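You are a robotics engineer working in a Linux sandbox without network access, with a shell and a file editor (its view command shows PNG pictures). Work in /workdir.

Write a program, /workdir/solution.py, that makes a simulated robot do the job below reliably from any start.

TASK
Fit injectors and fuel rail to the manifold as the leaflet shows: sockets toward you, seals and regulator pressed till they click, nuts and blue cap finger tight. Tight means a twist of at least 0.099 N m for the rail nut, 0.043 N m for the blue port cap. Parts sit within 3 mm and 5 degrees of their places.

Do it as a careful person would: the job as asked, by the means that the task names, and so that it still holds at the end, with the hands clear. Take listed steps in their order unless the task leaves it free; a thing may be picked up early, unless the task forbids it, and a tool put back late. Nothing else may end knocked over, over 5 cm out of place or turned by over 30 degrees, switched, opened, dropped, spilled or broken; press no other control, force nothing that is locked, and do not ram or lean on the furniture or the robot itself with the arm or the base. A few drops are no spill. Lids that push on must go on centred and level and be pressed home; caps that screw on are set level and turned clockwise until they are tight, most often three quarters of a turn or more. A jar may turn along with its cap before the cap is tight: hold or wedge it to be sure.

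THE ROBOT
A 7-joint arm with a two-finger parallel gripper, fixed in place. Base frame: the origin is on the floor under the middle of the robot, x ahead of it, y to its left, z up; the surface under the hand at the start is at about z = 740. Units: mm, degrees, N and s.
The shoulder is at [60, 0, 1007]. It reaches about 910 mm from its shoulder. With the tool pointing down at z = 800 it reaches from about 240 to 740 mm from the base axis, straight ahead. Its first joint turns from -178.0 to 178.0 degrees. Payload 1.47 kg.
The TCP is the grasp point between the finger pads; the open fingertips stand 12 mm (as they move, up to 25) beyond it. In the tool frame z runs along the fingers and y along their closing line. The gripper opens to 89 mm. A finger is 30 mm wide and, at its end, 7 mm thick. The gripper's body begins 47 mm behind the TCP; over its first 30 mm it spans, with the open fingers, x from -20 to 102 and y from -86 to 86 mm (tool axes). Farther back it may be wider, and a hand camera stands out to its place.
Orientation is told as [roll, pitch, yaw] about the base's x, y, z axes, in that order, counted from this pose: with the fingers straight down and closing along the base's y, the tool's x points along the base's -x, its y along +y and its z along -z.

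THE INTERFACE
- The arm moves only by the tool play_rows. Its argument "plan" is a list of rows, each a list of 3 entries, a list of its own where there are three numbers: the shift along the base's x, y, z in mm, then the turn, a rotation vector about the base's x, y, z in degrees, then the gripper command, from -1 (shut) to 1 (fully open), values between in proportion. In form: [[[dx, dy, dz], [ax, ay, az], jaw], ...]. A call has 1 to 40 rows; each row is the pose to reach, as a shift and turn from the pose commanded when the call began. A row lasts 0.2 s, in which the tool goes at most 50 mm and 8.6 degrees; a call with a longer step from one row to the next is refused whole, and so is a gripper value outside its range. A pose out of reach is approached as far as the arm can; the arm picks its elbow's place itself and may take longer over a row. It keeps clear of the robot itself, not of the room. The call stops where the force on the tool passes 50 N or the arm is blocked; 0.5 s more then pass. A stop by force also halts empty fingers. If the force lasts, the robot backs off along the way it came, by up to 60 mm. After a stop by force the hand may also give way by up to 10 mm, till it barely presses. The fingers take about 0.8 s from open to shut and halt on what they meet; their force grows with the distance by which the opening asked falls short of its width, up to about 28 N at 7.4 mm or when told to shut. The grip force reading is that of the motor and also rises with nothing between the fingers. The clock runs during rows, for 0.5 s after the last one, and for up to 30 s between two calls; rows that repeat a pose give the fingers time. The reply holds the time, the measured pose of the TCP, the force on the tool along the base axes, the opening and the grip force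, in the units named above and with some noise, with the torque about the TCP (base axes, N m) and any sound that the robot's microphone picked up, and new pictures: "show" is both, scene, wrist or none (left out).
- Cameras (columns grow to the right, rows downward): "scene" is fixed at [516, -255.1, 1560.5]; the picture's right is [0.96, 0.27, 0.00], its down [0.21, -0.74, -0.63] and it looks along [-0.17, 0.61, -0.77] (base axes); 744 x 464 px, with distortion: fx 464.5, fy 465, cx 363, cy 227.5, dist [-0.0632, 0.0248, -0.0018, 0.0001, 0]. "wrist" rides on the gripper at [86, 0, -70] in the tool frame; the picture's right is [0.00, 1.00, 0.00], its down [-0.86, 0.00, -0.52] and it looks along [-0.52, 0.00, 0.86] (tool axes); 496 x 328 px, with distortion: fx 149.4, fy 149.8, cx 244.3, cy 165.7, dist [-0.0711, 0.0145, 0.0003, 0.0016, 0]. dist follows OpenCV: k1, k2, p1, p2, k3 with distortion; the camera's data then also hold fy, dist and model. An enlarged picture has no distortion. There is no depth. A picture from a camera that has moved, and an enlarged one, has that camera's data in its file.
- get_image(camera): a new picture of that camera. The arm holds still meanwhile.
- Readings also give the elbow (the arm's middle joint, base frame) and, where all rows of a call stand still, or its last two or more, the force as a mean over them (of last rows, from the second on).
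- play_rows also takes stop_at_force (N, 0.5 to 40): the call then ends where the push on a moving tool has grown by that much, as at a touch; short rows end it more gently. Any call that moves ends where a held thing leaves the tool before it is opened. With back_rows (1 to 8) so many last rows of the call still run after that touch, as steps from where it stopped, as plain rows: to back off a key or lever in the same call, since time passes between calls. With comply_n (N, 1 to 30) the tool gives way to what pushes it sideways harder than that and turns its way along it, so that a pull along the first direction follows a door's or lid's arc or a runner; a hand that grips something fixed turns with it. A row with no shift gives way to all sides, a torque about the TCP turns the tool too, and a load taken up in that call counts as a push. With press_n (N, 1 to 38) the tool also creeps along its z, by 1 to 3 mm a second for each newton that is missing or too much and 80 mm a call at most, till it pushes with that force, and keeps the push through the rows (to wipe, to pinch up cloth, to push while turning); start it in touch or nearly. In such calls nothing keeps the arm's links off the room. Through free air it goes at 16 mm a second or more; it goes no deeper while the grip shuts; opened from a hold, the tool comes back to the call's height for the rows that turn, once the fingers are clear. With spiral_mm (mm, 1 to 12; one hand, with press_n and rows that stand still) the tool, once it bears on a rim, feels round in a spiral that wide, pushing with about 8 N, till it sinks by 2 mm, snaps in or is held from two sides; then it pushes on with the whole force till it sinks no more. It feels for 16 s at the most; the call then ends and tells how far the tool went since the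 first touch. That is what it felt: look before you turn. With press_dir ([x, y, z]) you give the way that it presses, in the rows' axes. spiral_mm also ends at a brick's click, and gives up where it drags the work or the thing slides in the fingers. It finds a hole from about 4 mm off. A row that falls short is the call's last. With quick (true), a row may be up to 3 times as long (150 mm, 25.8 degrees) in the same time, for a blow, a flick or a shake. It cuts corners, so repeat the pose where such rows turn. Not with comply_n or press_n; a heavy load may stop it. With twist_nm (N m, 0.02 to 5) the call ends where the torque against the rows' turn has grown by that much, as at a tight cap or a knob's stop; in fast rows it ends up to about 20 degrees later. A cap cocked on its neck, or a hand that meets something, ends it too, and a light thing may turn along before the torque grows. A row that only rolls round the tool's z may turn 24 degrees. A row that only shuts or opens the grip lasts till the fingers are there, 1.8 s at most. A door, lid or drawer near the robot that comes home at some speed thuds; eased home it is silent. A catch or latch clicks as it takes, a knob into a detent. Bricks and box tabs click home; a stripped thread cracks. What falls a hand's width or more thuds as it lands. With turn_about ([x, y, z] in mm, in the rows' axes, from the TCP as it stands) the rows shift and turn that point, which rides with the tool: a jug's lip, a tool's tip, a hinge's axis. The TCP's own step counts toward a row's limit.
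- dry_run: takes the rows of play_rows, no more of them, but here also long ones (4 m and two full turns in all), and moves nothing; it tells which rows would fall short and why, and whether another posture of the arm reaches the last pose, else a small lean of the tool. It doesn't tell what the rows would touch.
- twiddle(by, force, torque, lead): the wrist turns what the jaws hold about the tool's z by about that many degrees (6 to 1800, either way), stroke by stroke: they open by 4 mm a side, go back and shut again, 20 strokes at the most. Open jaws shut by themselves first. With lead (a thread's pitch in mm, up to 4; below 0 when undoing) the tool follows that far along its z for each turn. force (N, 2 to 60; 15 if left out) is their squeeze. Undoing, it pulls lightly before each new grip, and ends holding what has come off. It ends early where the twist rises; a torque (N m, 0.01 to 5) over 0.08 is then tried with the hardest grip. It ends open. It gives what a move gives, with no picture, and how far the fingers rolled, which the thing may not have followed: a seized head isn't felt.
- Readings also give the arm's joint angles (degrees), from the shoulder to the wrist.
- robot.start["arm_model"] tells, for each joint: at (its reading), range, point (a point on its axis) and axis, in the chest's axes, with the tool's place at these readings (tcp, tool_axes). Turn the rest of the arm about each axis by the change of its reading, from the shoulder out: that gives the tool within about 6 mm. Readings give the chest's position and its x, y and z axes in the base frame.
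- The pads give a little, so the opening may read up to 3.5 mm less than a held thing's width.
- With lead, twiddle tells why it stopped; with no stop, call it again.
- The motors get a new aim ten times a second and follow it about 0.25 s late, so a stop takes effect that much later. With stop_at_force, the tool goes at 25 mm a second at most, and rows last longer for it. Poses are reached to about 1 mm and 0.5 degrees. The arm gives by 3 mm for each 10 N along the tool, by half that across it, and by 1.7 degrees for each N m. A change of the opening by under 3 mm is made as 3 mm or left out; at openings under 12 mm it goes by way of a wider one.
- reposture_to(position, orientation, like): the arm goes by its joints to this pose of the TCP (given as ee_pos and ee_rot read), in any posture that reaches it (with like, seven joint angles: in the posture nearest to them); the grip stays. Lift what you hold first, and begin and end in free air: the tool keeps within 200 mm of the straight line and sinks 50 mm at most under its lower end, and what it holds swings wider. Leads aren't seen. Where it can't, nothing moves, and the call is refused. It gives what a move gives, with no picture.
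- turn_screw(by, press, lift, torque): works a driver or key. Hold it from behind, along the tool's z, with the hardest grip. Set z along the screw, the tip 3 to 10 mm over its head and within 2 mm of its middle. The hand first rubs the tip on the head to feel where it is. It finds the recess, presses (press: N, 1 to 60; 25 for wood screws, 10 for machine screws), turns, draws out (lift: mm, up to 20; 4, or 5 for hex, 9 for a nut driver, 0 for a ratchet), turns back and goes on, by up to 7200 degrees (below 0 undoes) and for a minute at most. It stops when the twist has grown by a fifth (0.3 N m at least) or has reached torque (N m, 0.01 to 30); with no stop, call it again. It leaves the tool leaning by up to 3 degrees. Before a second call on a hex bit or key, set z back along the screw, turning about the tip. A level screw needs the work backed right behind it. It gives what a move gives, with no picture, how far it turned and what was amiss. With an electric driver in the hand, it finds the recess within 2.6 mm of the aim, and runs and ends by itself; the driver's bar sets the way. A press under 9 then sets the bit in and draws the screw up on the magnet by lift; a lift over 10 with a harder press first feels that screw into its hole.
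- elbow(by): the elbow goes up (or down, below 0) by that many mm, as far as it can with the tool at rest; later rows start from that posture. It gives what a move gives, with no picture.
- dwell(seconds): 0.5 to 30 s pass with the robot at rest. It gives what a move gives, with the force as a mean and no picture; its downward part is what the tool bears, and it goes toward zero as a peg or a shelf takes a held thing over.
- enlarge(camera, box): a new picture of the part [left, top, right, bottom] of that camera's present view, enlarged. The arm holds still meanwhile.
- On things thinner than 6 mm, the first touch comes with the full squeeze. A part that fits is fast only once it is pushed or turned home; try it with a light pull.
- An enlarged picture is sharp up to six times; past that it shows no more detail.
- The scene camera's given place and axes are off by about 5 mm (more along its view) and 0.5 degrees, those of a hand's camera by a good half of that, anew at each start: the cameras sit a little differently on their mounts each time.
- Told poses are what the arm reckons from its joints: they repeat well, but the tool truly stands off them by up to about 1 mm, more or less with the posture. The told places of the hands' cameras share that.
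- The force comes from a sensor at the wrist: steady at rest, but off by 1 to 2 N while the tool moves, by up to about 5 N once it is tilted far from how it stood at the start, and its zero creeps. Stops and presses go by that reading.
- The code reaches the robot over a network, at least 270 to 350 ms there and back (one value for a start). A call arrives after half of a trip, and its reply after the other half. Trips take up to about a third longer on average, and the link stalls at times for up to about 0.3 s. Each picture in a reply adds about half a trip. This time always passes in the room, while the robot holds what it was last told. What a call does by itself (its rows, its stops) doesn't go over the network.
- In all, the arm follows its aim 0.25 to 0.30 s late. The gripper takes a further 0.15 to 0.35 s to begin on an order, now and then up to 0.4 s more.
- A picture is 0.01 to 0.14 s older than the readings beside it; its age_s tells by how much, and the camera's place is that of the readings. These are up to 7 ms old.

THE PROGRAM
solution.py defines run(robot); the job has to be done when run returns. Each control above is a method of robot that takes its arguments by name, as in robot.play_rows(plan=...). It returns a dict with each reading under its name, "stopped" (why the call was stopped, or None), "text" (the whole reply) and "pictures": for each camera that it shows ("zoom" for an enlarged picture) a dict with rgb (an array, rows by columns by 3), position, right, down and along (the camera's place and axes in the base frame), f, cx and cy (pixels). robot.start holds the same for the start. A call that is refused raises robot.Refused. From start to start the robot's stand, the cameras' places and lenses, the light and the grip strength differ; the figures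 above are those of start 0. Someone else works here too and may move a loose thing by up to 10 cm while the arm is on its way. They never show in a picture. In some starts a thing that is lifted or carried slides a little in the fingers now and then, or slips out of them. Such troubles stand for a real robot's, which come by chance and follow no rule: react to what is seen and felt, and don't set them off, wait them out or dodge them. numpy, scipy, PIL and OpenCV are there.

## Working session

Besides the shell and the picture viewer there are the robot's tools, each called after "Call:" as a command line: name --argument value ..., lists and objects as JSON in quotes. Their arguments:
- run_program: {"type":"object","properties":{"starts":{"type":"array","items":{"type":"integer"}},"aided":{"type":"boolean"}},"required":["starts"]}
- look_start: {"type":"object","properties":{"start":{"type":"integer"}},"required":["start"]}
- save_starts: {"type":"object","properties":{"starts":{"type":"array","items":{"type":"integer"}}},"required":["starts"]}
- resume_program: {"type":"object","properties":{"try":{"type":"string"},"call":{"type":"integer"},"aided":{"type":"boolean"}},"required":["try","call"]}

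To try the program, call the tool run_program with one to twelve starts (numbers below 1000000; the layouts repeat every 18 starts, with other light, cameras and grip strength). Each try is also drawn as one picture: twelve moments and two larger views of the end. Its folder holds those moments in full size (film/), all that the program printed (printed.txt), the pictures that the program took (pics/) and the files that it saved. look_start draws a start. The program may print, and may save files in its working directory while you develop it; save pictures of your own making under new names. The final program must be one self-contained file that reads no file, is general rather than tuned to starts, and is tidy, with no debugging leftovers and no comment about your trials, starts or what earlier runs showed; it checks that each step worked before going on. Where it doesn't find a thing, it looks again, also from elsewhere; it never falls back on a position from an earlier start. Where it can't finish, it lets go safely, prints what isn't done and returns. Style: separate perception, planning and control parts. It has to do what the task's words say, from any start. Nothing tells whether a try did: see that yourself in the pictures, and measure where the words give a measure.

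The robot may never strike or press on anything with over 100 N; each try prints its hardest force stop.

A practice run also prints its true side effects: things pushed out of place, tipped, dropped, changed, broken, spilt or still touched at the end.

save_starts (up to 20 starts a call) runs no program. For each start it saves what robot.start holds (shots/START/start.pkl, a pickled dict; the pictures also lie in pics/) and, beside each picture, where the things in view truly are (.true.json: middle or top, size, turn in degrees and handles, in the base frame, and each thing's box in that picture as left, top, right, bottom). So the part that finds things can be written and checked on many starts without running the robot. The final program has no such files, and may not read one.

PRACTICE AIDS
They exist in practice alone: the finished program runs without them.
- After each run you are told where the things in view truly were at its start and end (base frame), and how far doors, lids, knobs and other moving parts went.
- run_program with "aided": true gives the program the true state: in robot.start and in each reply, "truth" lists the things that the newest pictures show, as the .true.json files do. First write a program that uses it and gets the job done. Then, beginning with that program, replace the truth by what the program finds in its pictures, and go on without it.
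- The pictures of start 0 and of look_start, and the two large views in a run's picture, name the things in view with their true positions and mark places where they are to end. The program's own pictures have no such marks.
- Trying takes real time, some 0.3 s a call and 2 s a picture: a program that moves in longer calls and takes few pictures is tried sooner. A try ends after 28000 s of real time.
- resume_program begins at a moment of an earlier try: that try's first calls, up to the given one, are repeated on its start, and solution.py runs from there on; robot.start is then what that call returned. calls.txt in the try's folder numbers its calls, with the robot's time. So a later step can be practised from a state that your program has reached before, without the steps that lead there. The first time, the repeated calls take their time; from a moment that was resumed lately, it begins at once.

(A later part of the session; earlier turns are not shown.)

```bash
cd /workdir && cat src/30_view.py src/35_find.py
```

```text
# ======================================================================================
# Perception
# ======================================================================================

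class View:
    """A picture with its camera. `mount` corrects the camera's told pose, and `grey` is how it shows grey things."""

    DIRECTIONS = 16

    def __init__(self, picture, mount=None, grey=1.0):
        self.picture, self.rgb, self.grey = picture, picture["rgb"], grey
        axes = np.array([picture["right"], picture["down"], picture["along"]], float).T
        self.told = Pose(picture["position"], Rotation.from_matrix(axes).as_matrix())
        self.camera = self.told @ (mount or Pose())
        self.focal = np.array([picture["f"], picture.get("fy", picture["f"])], float)
        self.centre = np.array([picture["cx"], picture["cy"]], float)
        self.distortion = picture.get("dist")
        self._slopes = self._edge_maps = None

    def reduced(self, factor):
        """The same view with its pixels merged, `factor` by `factor`."""
        if factor < 2:
            return self
        height, width = np.array(self.rgb.shape[:2]) // factor
        rgb = cv2.resize(self.rgb[:height * factor, :width * factor], (width, height), interpolation=cv2.INTER_AREA)
        (f, fy), (cx, cy) = self.focal / factor, (self.centre + 0.5) / factor - 0.5
        return View(dict(self.picture, rgb=rgb, f=f, fy=fy, cx=cx, cy=cy), self.told.inverse() @ self.camera, self.grey)

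    def project(self, points):
        local = (np.asarray(points, float) - self.camera.place) @ self.camera.axes
        flat = local[..., :2] / np.maximum(local[..., 2:], 1e-3)
        if self.distortion is not None:
            k1, k2, p1, p2, k3 = self.distortion
            x, y = flat[..., 0], flat[..., 1]
            r2 = np.minimum(x * x + y * y, 5.0)
            scale = 1 + r2 * (k1 + r2 * (k2 + r2 * k3))
            flat = np.stack([x * scale + 2 * p1 * x * y + p2 * (r2 + 2 * x * x),
                             y * scale + p1 * (r2 + 2 * y * y) + 2 * p2 * x * y], -1)
        return flat * self.focal + self.centre

    def shows(self, pixels, margin=2):
        height, width = self.rgb.shape[:2]
        return ((pixels >= margin) & (pixels < np.array([width, height]) - 1 - margin)).all(-1)

    def pixels_per_mm(self, point):
        return self.focal[0] / max((self.camera.inverse() @ point)[2], 1.0)

    @staticmethod
    def sample(image, pixels):
        flat = pixels.reshape(-1, pixels.shape[-2], 2).astype(np.float32)
        values = cv2.remap(image, flat[..., 0], flat[..., 1], cv2.INTER_LINEAR)
        return values.reshape(*pixels.shape[:-1], -1)

    def colours(self, points):
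        """The colours at these points; black outside the picture."""
        return self.sample(self.rgb, self.project(points)).astype(float) / self.grey

    @property
    def slopes(self):
        """The picture's gradients along its columns and rows, in units of its grain."""
        if self._slopes is None:
            smooth = cv2.GaussianBlur(np.sqrt(self.rgb.astype(np.float32) + 6), (0, 0), 0.9)
            slopes = [cv2.Sobel(smooth, cv2.CV_32F, *order, ksize=1) for order in ((1, 0), (0, 1))]
            grain = np.percentile(np.linalg.norm(slopes[0], axis=2), 40) + 0.02
            self._slopes = [slope / np.float32(grain) for slope in slopes]
        return self._slopes

    def edge_strength(self, pixels, normals):
        """How much more the colour changes across an edge with these normals than along it."""
        du, dv = (self.sample(slope, pixels) for slope in self.slopes)
        across = np.linalg.norm(du * normals[..., :1] + dv * normals[..., 1:], axis=-1)
        along = np.linalg.norm(dv * normals[..., :1] - du * normals[..., 1:], axis=-1)
        return across, along

    @property
    def edge_maps(self):
        """For each of some directions, a map from 0 to 1 of the edges with that normal."""
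        if self._edge_maps is None:
            du, dv = self.slopes
            uu, uv, vv = (du * du).sum(2), (du * dv).sum(2), (dv * dv).sum(2)
            maps = []
            for angle in np.arange(self.DIRECTIONS) * np.pi / self.DIRECTIONS:
                cos, sin = np.float32(np.cos(angle)), np.float32(np.sin(angle))
                across = np.maximum(uu * cos * cos + 2 * uv * cos * sin + vv * sin * sin, 0)
                excess = np.maximum(np.sqrt(across) - np.sqrt(np.maximum(uu + vv - across, 0)) - 0.5, 0)
                edges = excess / (excess + 4)
                edges[[0, -1]] = edges[:, [0, -1]] = 0
                maps.append(edges)
            self._edge_maps = np.array(maps)
        return self._edge_maps


@dataclass
class Sighting:
    """A shape's fitted pose, with the share of its edges that were found there."""
    pose: Pose
    view: View
    support: float = 0.0
    evidence: float = 0.0   # grows with the edges that were found and shrinks with those that were not


def projected_outline(view, shape, pose, blocked=None):
    """The shape's edge points that the view shows: in the shape's frame, as pixels, and their normals."""
    hides = None if blocked is None else lambda sight: blocked(pose @ sight)
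    points, tangents = shape.outline(pose.inverse() @ view.camera.place, hides)
    pixels = view.project(pose @ points)
    along = unit(view.project(pose @ (points + 0.05 * tangents)) - pixels)
    return points, pixels, np.stack([along[:, 1], -along[:, 0]], 1)


def slide_outline(view, shape, pose, shifts, blocked=None):
    """How well the shape's outline lies on the picture's edges at each of these shifts."""
    points, pixels, normals = projected_outline(view, shape, pose, blocked)
    shown = np.flatnonzero(view.shows(pixels))
    if len(shown) < 10:
        return np.zeros(len(shifts))
    shown = shown[::max(1, len(shown) // 250)]
    points, normals = pose @ points[shown], normals[shown]
    direction = np.round(np.arctan2(normals[:, 1], normals[:, 0]) / np.pi * View.DIRECTIONS)
    direction = direction.astype(int) % View.DIRECTIONS
    maps, scores = view.edge_maps, []
    for batch in np.array_split(shifts, len(shifts) // 2000 + 1):
        pixels = np.round(view.project(points + batch[:, None])).astype(int)
        columns = np.clip(pixels[..., 0], 0, maps.shape[2] - 1)
        rows = np.clip(pixels[..., 1], 0, maps.shape[1] - 1)
        scores.append(maps[direction, rows, columns].mean(1))
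    return np.concatenate(scores)


def search(view, shape, guesses, reach, blocked=None):
    """The best pose among the guesses, each slid by up to `reach` along its own axes."""
    best, best_score = guesses[0], -1.0
    for guess in guesses:
        step = 1.2 / view.pixels_per_mm(guess.place)
        steps = [np.linspace(-r, r, 2 * int(np.ceil(r / step)) + 1) for r in reach]
        shifts = np.stack(np.meshgrid(*steps), -1).reshape(-1, 3) @ guess.axes.T
        scores = slide_outline(view, shape, guess, shifts, blocked)
        if scores.max() > best_score:
            best, best_score = guess.shifted(shifts[scores.argmax()]), scores.max()
    return best


def nearest_edges(view, pixels, normals, reach):
    """Along each normal: the offset of the strongest edge within reach, and whether it is a clear one."""
    offsets = np.arange(-reach, reach + 0.01, 0.25)
    across, along = view.edge_strength(pixels + offsets[:, None, None] * normals, normals)
    peak, index = across.argmax(0), np.arange(len(pixels))
    strength = across[peak, index]
    clear = (peak > 0) & (peak < len(offsets) - 1) & (strength > 2.5) & (strength > 1.6 * along[peak, index])
    weights = np.maximum(across - 0.7 * strength, 0) * (np.abs(offsets[:, None] - offsets[peak]) < 1.6)
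    return (weights * offsets[:, None]).sum(0) / (weights.sum(0) + 1e-9), clear


def refine(views, shape, pose, freedom, blocked=None):
    """Fits the pose to the edges in the views. `freedom` tells how far each of x, y, z, rx, ry, rz may go."""
    freedom = np.array(freedom, float)
    free, start, values = freedom > 0, pose, np.zeros(6)

    def posed(free_values):
        values[free] = free_values
        return start @ Pose.of(*values)

    for reach in (3.0, 2.5, 2.0, 2.0):
        matches, shown, close = [], 0, 0
        for view in views:
            points, pixels, normals = projected_outline(view, shape, pose, blocked)
            inside = view.shows(pixels, 4)
            if inside.sum() < 25:
                return Sighting(pose, views[0])
            points, pixels, normals = points[inside], pixels[inside], normals[inside]
            offsets, clear = nearest_edges(view, pixels, normals, reach)
            matches.append((view, points[clear], (pixels + offsets[:, None] * normals)[clear], normals[clear]))
            shown += len(points)
            close += np.sum(clear & (np.abs(offsets) < 1.0))

        def misfit(free_values):
            moved = posed(free_values)
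            gaps = [((v.project(moved @ p) - edges) * n).sum(1) for v, p, edges, n in matches]
            return np.concatenate(gaps + [0.5 * free_values / freedom[free]])

        pose = posed(least_squares(misfit, values[free], loss="cauchy", f_scale=0.5, max_nfev=12).x)
    return Sighting(pose, views[0], close / shown, close - 0.4 * (shown - close))


def locate(view, shape, guesses, reach, freedom=(3, 3, 0, 0, 0, 0), blocked=None):
    return refine([view], shape, search(view, shape, guesses, reach, blocked), freedom, blocked)


# Colours as (log red/green, log green/blue), how far each of the two may stray,
# and the least and most brightness against the picture's median.
TINTS = {
    "wood": ((0.24, 0.36), (0.10, 0.13), (0.3, 9)),
    "grey": ((0.0, 0.03), (0.09, 0.12), (0.3, 9)),
    "steel": ((0.01, 0.04), (0.07, 0.08), (0.6, 9)),
    "cream": ((0.045, 0.12), (0.06, 0.06), (1.0, 9)),
    "black": ((0.06, 0.08), (0.13, 0.14), (0.05, 0.68)),
    "yellow": ((0.17, 1.25), (0.09, 0.28), (0.5, 9)),
    "gold": ((0.215, 0.85), (0.09, 0.17), (0.4, 9)),
    "red": ((1.03, -0.02), (0.3, 0.15), (0.3, 9)),
    "blue": ((-0.24, -0.47), (0.12, 0.13), (0.6, 9)),
}
LEAST_KIT_SCORE = 0.42
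LEAST_CONTRAST = 0.16
LEAST_SUPPORT = 0.33
SURE_EVIDENCE = 32.0


def tint_match(view, points, name):
    """From 0 to 1: how well the picture's colours at the points match the tint, whatever the light."""
    middle, spread, (darkest, brightest) = TINTS[name]
    colours = view.colours(points).astype(np.float32)
    logs = np.log(colours + 8)
    stray = (logs[..., :2] - logs[..., 1:] - np.float32(middle)) / np.float32(spread)
    brightness = colours.max(-1) / np.median(view.rgb.max(-1))
    return np.exp(-0.5 * (stray ** 2).sum(-1)) * ((brightness > darkest) & (brightness < brightest))


def level_grid(xs, ys, height):
    return np.stack(np.meshgrid(xs, ys, [height]), -1)[:, :, 0]


def contrast_kernel(inside, outside):
    return (inside / inside.sum() - outside / outside.sum()).astype(np.float32)


def find_kit(view):
    """The manifold's rough pose, as a grey block on a wooden board; None if nothing fits that well."""
    cell, board_top = 6.0, TABLE_HEIGHT + BOARD_THICKNESS
    axis, window = np.arange(-960, 960, cell), np.arange(-60, 61) * cell
    maps = [(tint_match(view, level_grid(axis, axis, board_top + height), name) > 0.25).astype(np.float32)
            for name, height in (("wood", 0), ("grey", 45))]
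    best, best_score = None, LEAST_KIT_SCORE
    for heading in range(0, 360, 2):
        points = Pose.of(rz=-heading) @ level_grid(window, window, 0)
        board, manifold = BOARD.covers(points), FOOTPRINT.covers(points)
        bare, around = board & ~manifold, BOARD.covers(points, 30) & ~board
        kernels = contrast_kernel(bare, around), contrast_kernel(manifold, bare)
        scores = sum(cv2.filter2D(m, -1, k) for m, k in zip(maps, kernels)) / 2
        row, column = np.unravel_index(scores.argmax(), scores.shape)
        if scores[row, column] > best_score:
            best, best_score = Pose.of(axis[column], axis[row], board_top, rz=heading), scores[row, column]
    return best


def find_seat_row(view, rough):
    guesses = [rough @ Pose.of(z=z, rz=rz) for z in (0, -8, 8) for rz in np.arange(-4, 4.1, 1.0)]
    return locate(view, SEAT_ROW, guesses, (35, 35, 0), (3, 3, 5, 0, 0, 2))


def grey_of(view, manifold):
    """The colour in which the view shows the manifold's grey, at a brightness of 1."""
    patch = level_grid(range(-140, 141, 5), range(PLENUM_Y - 15, PLENUM_Y + 15, 5), PLENUM_TOP)
    colours = view.colours(manifold @ patch).reshape(-1, 3) + 1
    return np.median(colours / colours[:, 1:2], axis=0)


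def fit_mount(sightings):
    """From sightings of one landmark in several tool poses: the camera's true mount and the landmark's place."""
    first = sightings[0].pose.place
    pixels = [sighting.view.project(sighting.pose.place) for sighting in sightings]

    def misfit(values):
        place, gaps = first + values[6:], []
        for sighting, pixel in zip(sightings, pixels):
            view = sighting.view
            view.camera = view.told @ Pose.of(*values[:6])
            gaps.append((view.project(place) - pixel) / view.pixels_per_mm(place) / 0.15)
        return np.concatenate(gaps + [values[:6] / [2, 2, 2, 0.3, 0.3, 0.3]])

    values = least_squares(misfit, np.zeros(9), loss="soft_l1", f_scale=2).x
    return Pose.of(*values[:6]), first + values[6:]


def calibrate_mount(views, seat):
    """From views of one seat: the camera's true mount, the seat's place, and how many views bear these out."""
    mount, clear = Pose(), []
    for reach, heights in ((18, (0, -5, 5)), (2, (0,)), (1, (0,))):
        guesses = [seat.raised(height) for height in heights]
        sightings = [locate(view, SEAT, guesses, (reach, reach, 0), (3, 3, 5, 0, 0, 0)) for view in views]
        clear = [sighting for sighting in sightings if sighting.support > 0.55]
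        if len(clear) < 4:
            break
        mount, place = fit_mount(clear)
        seat = Pose(place, seat.axes)
        for view in views:
            view.camera = view.told @ mount
    return mount, seat.place, len(clear)


def face_kernel(part, heading):
    """Weights on a level grid that reward the part's tint on its face and nowhere round it."""
    size = int((part.face.x[1] + part.face.radius + 10) / part.grain)
    points = Pose.of(rz=-heading) @ level_grid(*[np.arange(-size, size + 1) * part.grain] * 2, 0)
    face = part.face.covers(points) & (np.linalg.norm(points[..., :2], axis=-1) >= part.hole)
    return contrast_kernel(face, part.face.covers(points, 9) & ~part.face.covers(points, 3))


def tinted_spots(view, part, middle, reach):
    """Poses within reach of the middle at which the part's face seems to show, and how much it stands out there."""
    axis = np.arange(-reach, reach, part.grain)
    match = tint_match(view, middle @ level_grid(axis, axis, part.face_height), part.tint)
    headings = range(0, 180, 2) if part is RAIL else [0]
    kernels = [face_kernel(part, heading) for heading in headings]
    scores = np.array([cv2.filter2D(match, -1, kernel, borderType=cv2.BORDER_CONSTANT) for kernel in kernels])
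    best = scores.max(0)
    peaks = (best > LEAST_CONTRAST) & (best == cv2.dilate(best, np.ones(kernels[0].shape, np.uint8)))
    return [(middle @ Pose.of(axis[column], axis[row], part.face_height, rz=headings[scores[:, row, column].argmax()]),
             float(best[row, column])) for row, column in np.argwhere(peaks)]


def spots_under(view, face, height, manifold):
    """Poses on the ground, and on the manifold, over which a face of this height would show where `face` does."""
    sight, levels = face.place - view.camera.place, np.arange(PLENUM_TOP, -BOARD_THICKNESS - 1.0, -1)
    rises = manifold.place[2] + levels + height - face.place[2]
    spots = face.place + np.outer(rises / sight[2], sight) - height * UP
    hits = [screen_of(blocks, -0.1)(manifold.inverse() @ spots) for blocks in (GROUND, MANIFOLD)]
    return [Pose(spots[hit.argmax()], face.axes) for hit in hits if hit.any()]


def in_plain_view(view, shape, pose, blocked):
    """Whether the picture holds nearly all of the shape, with little in front of it."""
    whole = projected_outline(view, shape, pose)[1]
    return view.shows(projected_outline(view, shape, pose, blocked)[1]).sum() > 0.7 * len(whole)


def identify(view, part, face, manifold, blocked, reach=6.0):
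    """Sightings of the part whose face shows near `face`, one for each way in which it may rest; the best first."""
    coarse = view.reduced(int(view.pixels_per_mm(face.place) / 1.2))
    sightings, slide = [], reach * part.grain * (1 - UP)
    for repose in part.reposes:
        shape = Posed(part.shape, repose.pose)
        turns = [half + angle for half in (0, 180) for angle in (-1.5, 0, 1.5)] if part is RAIL else repose.turns
        freedom = (3, 3, 0, 0, 0, 10 * (len(turns) > 1))
        for spot in spots_under(view, face, repose.height, manifold):
            if in_plain_view(view, shape, spot, blocked):
                guesses = [spot @ Pose.of(rz=angle) for angle in turns]
                sighting = max((locate(coarse, shape, guesses[first:first + 9], slide, freedom, blocked)
                                for first in range(0, len(guesses), 9)), key=lambda sighting: sighting.evidence)
                if coarse is not view:
                    sighting = locate(view, shape, [sighting.pose], (1, 1, 0), freedom, blocked)
                sightings.append(replace(sighting, pose=sighting.pose @ repose.pose))
    return sorted(sightings, key=lambda sighting: -sighting.evidence)


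def find_on_slot(view, slot, pose, blocked):
    """Sightings of the slot's part near this pose: as deep in as it rests, and only just entered."""
    part = slot.part
    turns = [0] if part is RAIL else part.reposes[0].turns
    return [locate(view, part.shape, [pose.raised(height) @ Pose.of(rz=angle) for angle in turns], (6, 6, 0),
                   (3, 3, 0, 0, 0, 10 * bool(part.grip_turns)), blocked) for height in (0, slot.entry - slot.rest)]


def measure(views, part, roughs, blocked, may_lean):
    """The part's pose from two views, starting from rough sightings in the first; None if it is not borne out."""
    fits = []
    for rough in (sighting.pose for sighting in roughs):
        sight = views[0].camera.place - rough @ (part.top / 2 * UP)
        rises = np.outer(np.arange(-3, 16, 0.5), sight / sight[2])
        propped = rough.shifted(rises[slide_outline(views[1], part.shape, rough, rises, blocked).argmax()])
        tilt = 3 * (1 < rough.lean < 179 or (may_lean and part.top > 20))
        freedom = (3, 3, 2, tilt, tilt, 5 * bool(part.grip_turns))
        fits += [refine(views, part.shape, pose, freedom, blocked) for pose in (rough, propped)]
    best = max(fits, key=lambda sighting: sighting.evidence, default=None)
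    return best if best and best.support > LEAST_SUPPORT else None


def find_loose(view, middle, part, manifold, blocked):
    """Sightings of the parts of this kind round the middle; the evidence for each counts its tint in."""
    sightings = []
    for face, contrast in tinted_spots(view, part, middle, 230):
        for sighting in identify(view, part, face, manifold, blocked)[:1]:
            if sighting.support > LEAST_SUPPORT:
                sightings.append(replace(sighting, evidence=sighting.evidence * contrast))
    return sightings


def locate_load(view, tool, part, held, opening):
    """Fits a part, last known at the pose `held` in the tool's frame, to the view of it between the fingers.

    One view tells little of the distance, so a slide across the fingers is believed only where it fits far better.
    """
    pads = Pose((fingertip_reach(opening) - 5) * UP)
    fingers = screen_of([block.carried(tool) for block in finger_blocks(opening + 1)])
    tilt = 4 * (part.top > 20)
    guesses = [tool @ pads @ Pose.of(ry=angle) for angle in range(-2 * tilt, 2 * tilt + 1, 2)]
    if part is RAIL:
        shape = Posed(RAIL_EARS, pads.inverse() @ held)
        best = locate(view, shape, guesses, (5, 1, 0), (2, 0.5, 0, 0, tilt, 0), fingers)
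    else:
        shares = {1.0, min(opening / part.width, 1.0)} if part.soft else {1.0}
        shapes = [Posed(part.shape, pads.inverse() @ held, share) for share in shares]
        fits = [(locate(view, shape, guesses, (0, 1, 6), (0, 0.5, 2, 0, tilt, 0), fingers), shape) for shape in shapes]
        best, shape = max(fits, key=lambda fit: fit[0].support)
        across = refine([view], shape, best.pose, (2, 0.5, 2, 0, tilt, 0), fingers)
        if across.support > best.support + 0.12:
            best = across
    return replace(best, pose=tool.inverse() @ best.pose @ shape.pose)
```

```bash
cd /workdir && cat src/40_plan.py
```

```text
# ======================================================================================
# Planning
# ======================================================================================

class Mishap(Exception):
    """A step cannot be planned, or went otherwise than planned."""


def required(plan, what):
    if plan is None:
        raise Mishap(f"the hand has no room to {what}")
    return plan


def tool_axes(heading, pitch=0.0, roll=0.0):
    """The tool pointing down with its camera's side at this heading; a pitch swings the fingers that way."""
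    return turn((0, 0, heading - 180)) @ TOOL_DOWN @ turn((roll, pitch, 0))


def azimuth(place):
    return bearing(place - SHOULDER)


def wrist_angle(tool):
    return wrapped(azimuth(tool.place) - tool.heading)


def stretch(tool):
    """How far the wrist has to be from the shoulder."""
    along = tool.axes[:, 2]
    out = tool.place - WRIST_BEHIND * along - SHOULDER
    return float(np.hypot(out @ along, np.linalg.norm(np.cross(out, along)) - WRIST_ASIDE))


def in_reach(tool):
    return LEAST_STRETCH < stretch(tool) < MOST_STRETCH and abs(wrist_angle(tool)) < MOST_WRIST_ANGLE


def leaned_into_reach(tool):
    """The pose with the fingers swung away from the robot as far as the arm needs it."""
    axis = turn((0, 0, azimuth(tool.place))) @ (0, -1, 0)
    for angle in range(0, 46, 3):
        leaned = Pose(tool.place, turn(angle * axis) @ tool.axes)
        if stretch(leaned) < MOST_STRETCH:
            return leaned
    raise Mishap("a place is out of reach")


def sweep(start, end, step, turn_step=8.0):
    """Poses along the straight way, after the start; the wrist turns the way that keeps it off its stops."""
    spin = wrist_angle(start) - wrist_angle(end) + wrapped(azimuth(end.place) - azimuth(start.place))
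    shift, tilt = end.place - start.place, turn_between(turn(spin * UP) @ start.axes, end.axes)
    count = int(np.ceil(max(np.linalg.norm(shift) / step, np.linalg.norm(tilt + spin * UP) / turn_step, 1)))
    return [Pose(start.place + share * shift, turn(share * tilt) @ turn(share * spin * UP) @ start.axes)
            for share in np.arange(1, count + 1) / count]


def upper_hull(heights):
    """The indices at which a string drawn taut over the heights rests on them."""
    hull = []
    for index, height in enumerate(heights):
        while len(hull) > 1 and ((heights[hull[-1]] - heights[hull[-2]]) * (index - hull[-2])
                                 <= (height - heights[hull[-2]]) * (hull[-1] - hull[-2]) + 1e-6):
            hull.pop()
        hull.append(index)
    return hull


@dataclass(eq=False)
class Thing:
    """One of the parts, in the base frame or, while it is held, in the tool's."""
    part: Part
    pose: Pose
    slot: Slot | None = None    # the one that it sits on, well or badly

    @property
    def blocks(self):
        return [block.carried(self.pose) for block in self.part.bulk]

    @property
    def skin(self):
        return self.pose @ self.part.skin

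    @property
    def middle(self):
        return self.pose @ (self.part.top / 2 * UP)

    @property
    def upright(self):
        return self.pose.lean < 20

    @property
    def face(self):
        """A level pose at the middle of what it shows from above."""
        repose = min(self.part.reposes, key=lambda repose: abs(repose.pose.lean - self.pose.lean))
        return Pose.of(*(self.pose @ repose.pose.inverse().place + repose.height * UP), rz=self.pose.heading)

    def held_by(self, tool):
        """The thing in the tool's frame, once the fingers have brought it to their middle."""
        held = Thing(self.part, tool.inverse() @ self.pose)
        return Thing(self.part, held.pose.shifted((0, -held.middle[1], 0)))

    def sits_at(self, place):
        off = place.inverse() @ self.pose
        return np.linalg.norm(off.place) < 2.2 and max(off.lean, abs(off.heading) * self.part.keyed) < 4


@dataclass
class Grip:
    tool: Pose
    width: float                # of the thing between the fingers
    opening: float              # of the fingers on their way to it
    cost: float                 # how awkward it is


@cache
def body_points():
    return np.concatenate([block.skin(7.0) for block in HAND] + [block.skin(22.0) for block in WRIST])


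@cache
def finger_points(opening):
    return np.concatenate([block.skin(7.0) for block in finger_blocks(opening)])


def hand_points(opening, load=None):
    return np.concatenate([body_points(), finger_points(round(opening))] + ([load.skin] if load else []))


def fitting_grips(thing, level):
    """The grips from above with which an upright thing can be fitted."""
    part = thing.part
    for pitch, angle in itertools.product([0] if level else range(0, 31, 4), part.grip_turns or range(0, 360, 15)):
        axes = tool_axes(thing.pose.heading + angle, pitch)
        tips = thing.pose @ (max(part.grip_height, 3 + FINGER_HALF_WIDTH * np.sin(np.radians(pitch))) * UP)
        tool = Pose(tips - fingertip_reach(part.width) * axes[:, 2], axes)
        yield Grip(tool, part.width, part.width + FINGER_ROOM, pitch / 10)


def rescue_grips(thing):
    """The grips on a thing however it rests, with the fingers closing level: across it, or end to end if it lies."""
    part, lean = thing.part, thing.pose.lean
    if 20 < lean < 160:
        along = bearing(thing.pose.axes[:, 2])
        holds = [(along + angle, *waist) for angle in (0, 180) for waist in part.waists]
        holds += [(along + angle, part.top / 2, part.top) for angle in (90, -90) if 80 < lean < 100]
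    else:
        holds = [(thing.pose.heading + angle, *part.waists[0]) for angle in range(0, 360, 30)]
    pitches = range(-MOST_PITCH, MOST_PITCH + 1, 10)
    for (heading, height, width), pitch, aside, depth in itertools.product(holds, pitches, (0, -10, 10), (6, 3)):
        axes = tool_axes(heading, pitch)
        tool = Pose(thing.pose @ (height * UP) + axes @ (aside, 0, depth - fingertip_reach(width)), axes)
        if gaps_between(HAND + finger_blocks(width), thing.held_by(tool).skin).min() > -1.5:
            cost = abs(pitch) / 100 + abs(aside) / 15 + (6 - depth) / 10
            yield from [Grip(tool, width, width + FINGER_ROOM, cost), Grip(tool, width, width + 5, cost + 1.5)]


def plan_release(load, width):
    """The pitch at which to let the load go on the board, and how awkward that is.

    It is to end on its foot; failing that, on its side, where it can be gripped anew.
    """
    part, pitches = load.part, np.arange(-MOST_PITCH, MOST_PITCH + 1.0)
    ups = Rotation.from_rotvec(np.outer(pitches, (0, 1, 0)), degrees=True).inv().apply(TOOL_DOWN @ UP)
    leans = np.degrees(np.arccos(np.clip(ups @ load.pose.axes[:, 2], -1, 1)))
    if part.flips:
        leans = np.minimum(leans, 180 - leans)
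    foot, tips, body = ((points @ ups.T).min(0) for points in (load.skin, finger_points(round(width)), body_points()))
    fall = np.maximum(foot - tips, 0)
    costs = np.select([leans < part.sway + 5, abs(leans - 90) < 5], [leans / (part.sway + 5), 6.0], np.inf)
    costs = np.where((body > foot - fall + 4) & (fall < 7), costs + fall / 3 + abs(pitches) / 100, np.inf)
    return pitches[costs.argmin()], costs.min()


class Bench:
    """What is known to stand on the bench, and how to get the hand about between it."""

    MARGIN = 14.0
    FREE_HEIGHT = 80.0      # above the board, clear of any loose part wherever it may have been put

    def __init__(self, manifold):
        self.manifold = manifold
        self.loose, self.fitted = [], {}
        self.refuted, self.failed_tools = [], []

    @property
    def perched(self):
        """The loose things that sit on a slot without being fitted there."""
        return [thing for thing in self.loose if thing.slot]

    @property
    def wanted(self):
        """How many of each part are still to be looked for."""
        return Counter(slot.part for slot in SLOTS if slot not in self.fitted) - Counter(t.part for t in self.perched)

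    def take_stock(self, candidates):
        """Takes the best of the candidates (thing, sighting) for the loose parts. True if none is in doubt."""
        def credit(candidate):
            thing, sighting = candidate
            doubts = sum(other.part is thing.part and np.linalg.norm(other.middle - thing.middle) < 12
                         for other in self.refuted)
            return sighting.evidence * 0.2 ** doubts

        def explained(thing, sighting):
            """Whether what was seen may belong to a thing that is known already."""
            known = self.blocks(fixtures=())
            sight = thing.middle + np.outer(np.arange(0, 150, 2), unit(sighting.view.camera.place - thing.middle))
            return screen_of(known, -3.0)(sight[:1]).any() or screen_of(known)(sight).any()

        self.loose, wanted, sure = self.perched, self.wanted, 0
        for candidate in sorted(candidates, key=credit, reverse=True):
            thing = candidate[0]
            if wanted[thing.part] and not explained(*candidate):
                self.loose.append(thing)
                wanted[thing.part] -= 1
                sure += credit(candidate) > SURE_EVIDENCE
        return sure == sum(self.wanted.values())

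    def refute(self, thing):
        self.loose.remove(thing)
        self.refuted.append(thing)

    def choose(self, part):
        """The loose part to take next: one that is in the way on the manifold, else the nearest upright one."""
        def order(thing):
            in_the_way = FOOTPRINT.carried(self.manifold).covers(thing.middle, 20)
            return not in_the_way, not thing.upright, np.linalg.norm(thing.pose.place[:2])

        things = [thing for thing in self.loose if thing.part is part]
        if not things:
            raise Mishap(f"no {part.name} is found")
        return min(things, key=order)

    def blocks(self, fixtures=FIXTURES, things=None, without=None):
        things = [*self.loose, *self.fitted.values()] if things is None else things
        return ([block.carried(self.manifold) for block in fixtures]
                + [block for thing in things if thing is not without for block in thing.blocks])

    def screen(self, **selection):
        return screen_of(self.blocks(**selection), margin=1.5)

    def lifted(self, tool, points, blocks=None):
        """The pose, raised as far as its points need to be in free air."""
        points = tool @ points
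        rise = max(self.manifold.place[2] + self.FREE_HEIGHT - points[:, 2].min(), 0)
        for block in blocks or self.blocks():
            below = block.heights[1] + self.MARGIN - points[:, 2]
            low = below > rise
            if low.any():
                rise = np.max(below[low][block.covers(points[low], self.MARGIN)], initial=rise)
        return tool.raised(rise)

    def route(self, start, goal, points):
        """Straight up into free air, across no higher than need be, and straight down to the goal."""
        blocks = self.blocks()
        way = [self.lifted(pose, points, blocks) for pose in [start, *sweep(start, goal, 20.0, 10.0)]]
        return [way[index] for index in upper_hull([pose.place[2] for pose in way])] + [goal]

    def stations(self, place, axes, points, height):
        """Two poses to look from: with the camera over the place, and with the fingertips over it."""
        over = Pose(place + height * UP - fingertip_reach(0) * axes[:, 2], axes)
        aside = over.shifted(-CAMERA_PLACE[0] * unit(axes[:, 0] * (1, 1, 0)))
        return [self.lifted(leaned_into_reach(self.lifted(tool, points)), points) for tool in (aside, over)]

    def least_crowded(self, options, without=None):
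        """Of the options (key, tool, points, cost), the key that is best with its room counted in; None if none fits."""
        blocks, best, least = self.blocks(without=without), None, np.inf
        for key, tool, points, cost in sorted(options, key=lambda option: option[3]):
            cost += 0.5 * (wrist_angle(tool) / 120) ** 2
            cost += 3 * sum(np.linalg.norm(tool.place - other.place) < 6
                            and np.linalg.norm(turn_between(tool.axes, other.axes)) < 25 for other in self.failed_tools)
            if cost < least and in_reach(tool):
                gaps = gaps_between(blocks, tool @ points)
                cost += np.exp(-gaps / 6).sum()
                if gaps.min() > 0.5 and cost < least and in_reach(self.lifted(tool, points, blocks)):
                    best, least = key, cost
        return best

    def plan_grip(self, thing, level):
        """A grip with which to fit the thing, if it offers one; `level` rules out any pitch."""
        grips = fitting_grips(thing, level) if thing.upright and not thing.slot else []
        return self.least_crowded([(grip, grip.tool, hand_points(grip.opening), grip.cost) for grip in grips], thing)

    def plan_rescue(self, thing):
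        """A grip with which to set the thing right, and the pose to which to bring it."""
        options = []
        for grip in rescue_grips(thing):
            pitch, release_cost = plan_release(thing.held_by(grip.tool), grip.width)
            options.append(((grip, pitch), grip.tool, hand_points(grip.opening), grip.cost + release_cost))
        grip, pitch = required(self.least_crowded(options, thing), f"grip the {thing.part.name}")
        return grip, self.plan_parking(thing.held_by(grip.tool), grip.width + FINGER_ROOM, pitch, thing)

    def plan_parking(self, load, opening, pitch, without):
        """A pose for the load on a spare spot. Upright, it faces as it has to; lying, its top is to the outside."""
        points, options = hand_points(opening, load), []
        for spot, angle in itertools.product(SPARE_SPOTS, range(0, 360, 30)):
            tool = Pose(spot, tool_axes(angle, pitch))
            tool = tool.shifted(-tool.axes @ load.middle * (1, 1, 0)).raised(1 - (tool @ points)[:, 2].min())
            rest = tool @ load.pose
            cost = abs(rest.heading) / 60 * load.part.keyed if rest.lean < 45 else 1 - rest.axes[:, 2] @ unit(spot)
            if BOARD.covers(tool @ load.skin, -5).all():
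                options.append((self.manifold @ rest, self.manifold @ tool, points, cost))
        return required(self.least_crowded(options, without), f"set the {load.part.name} aside")

    def plan_setting(self, target, load, opening):
        """The target, turned as suits the hand if the part may face any way."""
        if load.part.keyed:
            return target
        turned = [target @ Pose.of(rz=angle) for angle in range(0, 360, 15)]
        options = [(pose, pose @ load.pose.inverse(), hand_points(opening), 0.0) for pose in turned]
        return required(self.least_crowded(options), f"set the {load.part.name} in")

    def plan_press(self, thing, snap):
        """The tool pointing down with its fingertips on the thing, turned as it has the most room."""
        place = thing.pose @ (snap.height * UP) + fingertip_reach(snap.opening) * UP
        tools = [Pose(place, tool_axes(self.manifold.heading + angle)) for angle in range(0, 360, 15)]
        options = [(tool, tool, hand_points(snap.opening), 0.0) for tool in tools]
        return required(self.least_crowded(options, thing), f"press the {thing.part.name}")
```

```bash
cd /workdir && cat src/50_arm.py
```

```text
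# ======================================================================================
# Control
# ======================================================================================

class Arm:
    """Moves the tool to poses in the base frame, keeping track of the pose it was last told."""

    GIVE_ALONG, GIVE_ACROSS = 0.6, 0.35     # mm of command for each newton
    JOLT = 14.0                             # a rise of the force in one step of a push that ends the step

    def __init__(self, robot):
        self.robot, self.reading = robot, robot.start
        self.offset = np.zeros(3)
        self.aim = self.told
        self.asked_opening = FULL_OPENING
        self.clicked = False    # whether a push fit was heard to go home, and not to come out again

    @property
    def told(self):
        axes = Rotation.from_euler("xyz", self.reading["ee_rot"], degrees=True).as_matrix()
        return Pose(self.reading["ee_pos"], axes @ TOOL_DOWN)

    @property
    def pose(self):
        """The tool's pose as the hand camera's data have it."""
        return self.told.shifted(self.offset)

    @property
    def goal(self):
        return self.aim.shifted(self.offset)

    @property
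    def opening(self):
        return self.reading["grip_width"]

    @property
    def force(self):
        return np.array(self.reading.get("mean force", self.reading["ft_force"]))

    @property
    def squeezing(self):
        """Whether the fingers are halted by something between them."""
        return self.opening > 5.0 and self.reading["grip_force"] > 1.0

    def ask(self, control, **arguments):
        try:
            return control(**arguments)
        except self.robot.Refused as refusal:
            raise Mishap(f"the robot refuses a call: {refusal}") from refusal

    def _call(self, control, **arguments):
        self.reading = self.ask(control, **arguments)
        heard = " ".join(re.findall(r"^heard:.*", self.reading["text"], re.MULTILINE))
        for sound in re.findall(r"snap|pop", heard):
            self.clicked = sound == "snap"

    def _path(self, goals, step):
        ends = [self.aim] + [goal.shifted(-self.offset) for goal in goals]
        return [pose for start, end in zip(ends, ends[1:]) for pose in sweep(start, end, step)]

    def _play(self, poses, **options):
        """Plays the poses as rows, in as many calls as it takes. False where a call was stopped."""
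        jaw = 2 * self.asked_opening / FULL_OPENING - 1
        while poses:
            rows = [[(pose.place - self.aim.place).tolist(), turn_between(self.aim.axes, pose.axes).tolist(), jaw]
                    for pose in poses[:40]]
            rows = list(itertools.takewhile(lambda row: np.linalg.norm(row[1]) < 155, rows))
            self._call(self.robot.play_rows, plan=rows, **options)
            if self.reading["stopped"]:
                self.aim = self.told
                return False
            self.aim, poses = poses[len(rows) - 1], poses[len(rows):]
        return True

    def move(self, *goals, step=36.0):
        """Goes through free air to each goal in turn, and comes to rest at the last."""
        for _ in range(2):
            poses = self._path([goal for goal in goals for _ in range(2)], step)
            if not self._play(poses):
                raise Mishap(f"a move was stopped: {self.reading['stopped']}")
            lag, twist = self.told.place - self.aim.place, turn_between(self.aim.axes, self.told.axes)
            if np.linalg.norm(lag) < 2.0 and np.linalg.norm(twist) < 0.8:
                self.aim = Pose(self.aim.place + 0.25 * lag, turn(0.25 * twist) @ self.aim.axes)
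                return
            self.aim, goals = self.told, goals[-1:]
        if np.linalg.norm(lag) > 4.0:
            raise Mishap("the arm does not get to its goal")

    def swing_to(self, goal):
        """Goes to the goal by the joints, into a posture with the elbow up."""
        angles = Rotation.from_matrix(goal.axes @ TOOL_DOWN).as_euler("xyz", degrees=True)
        joints = [azimuth(goal.place), 0, 0, 100, 0, 80, wrist_angle(goal)]
        try:
            self._call(self.robot.reposture_to, position=goal.place.tolist(), orientation=angles.tolist(), like=joints)
        except Mishap:
            height = max(self.goal.place[2], goal.place[2])
            self.move(self.goal.at_height(height), goal.at_height(height))
        self.aim = self.told
        self.move(goal)

    def mend_posture(self):
        """Brings the elbow up again if it has swung far aside."""
        if abs(self.reading["joint angles"][2]) > 45:
            self._call(self.robot.elbow, by=150)
            self.aim = self.told

    def touch(self, goal, force=5.0, step=1.5):
        """Goes straight toward the goal till something is felt. True if it was."""
        poses = self._path([goal], step)
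        return not self._play(poses + poses[-1:], stop_at_force=force)

    def push(self, most):
        """Pushes down harder and harder, giving way sideways, then eases off. True if what it bore on gave way."""
        start, zero, clicked = self.told.place[2], self.force, self.clicked
        for _ in range(24):
            force = self.force - zero
            gave_way = (self.clicked and not clicked) or start - self.told.place[2] > 2.5 + force[2] / 20
            if gave_way or force[2] > most:
                break
            shift = self.GIVE_ACROSS * force
            shift[2] = -np.clip(self.GIVE_ALONG * (most + 1 - force[2]), 1.0, 3.5)
            self._play([self.aim.shifted(shift)] * 3, stop_at_force=self.JOLT)
        self._play(sweep(self.aim, Pose(self.told.place, self.aim.axes), 8.0))
        return gave_way

    def feel_down(self, bottom, force):
        """Goes down, but not past the bottom, till the force takes it no farther. True if it came to bear."""
        for _ in range(5):
            bottom = self.goal.at_height(bottom.place[2])
            if not self.touch(bottom, step=2.0):
                return False
            if not self.push(force):
                break
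        return True

    def twiddle(self, angle, thread):
        """Turns what is between the jaws along its thread. Gives the angle turned and whether it went tight."""
        torque = thread.torque if angle > 0 else 3 * thread.torque
        self._call(self.robot.twiddle, by=angle, force=15, torque=torque, lead=np.sign(angle) * thread.pitch)
        text, wrist = self.reading["text"], self.reading["joint angles"][6]
        self.aim, self.asked_opening = self.told, self.opening if angle > 0 else 0.0
        unwinding = np.linspace(0, wrist - np.clip(wrist, -MOST_WRIST_ANGLE, MOST_WRIST_ANGLE), 5)
        self._play([Pose(self.aim.place, turn(back * UP) @ self.aim.axes) for back in unwinding if back])
        rolled = re.search(r"fingers rolled: (-?[\d.]+)", text)
        return float(rolled.group(1)) if rolled else 0.0, "rose to the torque" in text

    def set_opening(self, opening):
        if abs(opening - self.asked_opening) > 0.5:
            self.asked_opening = float(np.clip(opening, 0, FULL_OPENING))
            if not self._play([self.aim]):
                self._play([self.aim] * 4)


class Eyes:
    """Takes the pictures."""

    MOST_ZOOM = 6.0

    def __init__(self, arm):
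        self.arm, self.robot = arm, arm.robot
        self.lens = arm.robot.start["pictures"]["wrist"]
        self.camera_in_tool = Pose(CAMERA_PLACE, arm.told.axes.T @ View(self.lens).told.axes)
        self.mount, self.grey = Pose(), 1.0

    def whole(self, camera):
        picture = self.arm.ask(self.robot.get_image, camera=camera)["pictures"][camera]
        return View(picture, self.mount if camera == "wrist" else None)

    def close_up(self, points, margin=0.0):
        """The hand camera's view, enlarged as far as it still shows the points with a margin round them."""
        wide = View(self.lens)
        wide.camera = self.arm.pose @ self.camera_in_tool @ self.mount
        around = np.atleast_2d(points)[:, None] + margin * np.concatenate([np.eye(3), -np.eye(3)])
        size = np.array(wide.rgb.shape[1::-1], float)
        pixels = np.clip(wide.project(around.reshape(-1, 3)), 0, size)
        half = size / 2 * np.clip((np.ptp(pixels, axis=0) / size).max(), 1 / self.MOST_ZOOM, 0.95)
        middle = np.clip((pixels.min(0) + pixels.max(0)) / 2, half, size - half)
        box = np.concatenate([middle - half, middle + half]).tolist()
        picture = self.arm.ask(self.robot.enlarge, camera="wrist", box=box)["pictures"]["zoom"]
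        view = View(picture, self.mount, self.grey)
        self.arm.offset = view.told.place - self.arm.told @ CAMERA_PLACE
        return view
```

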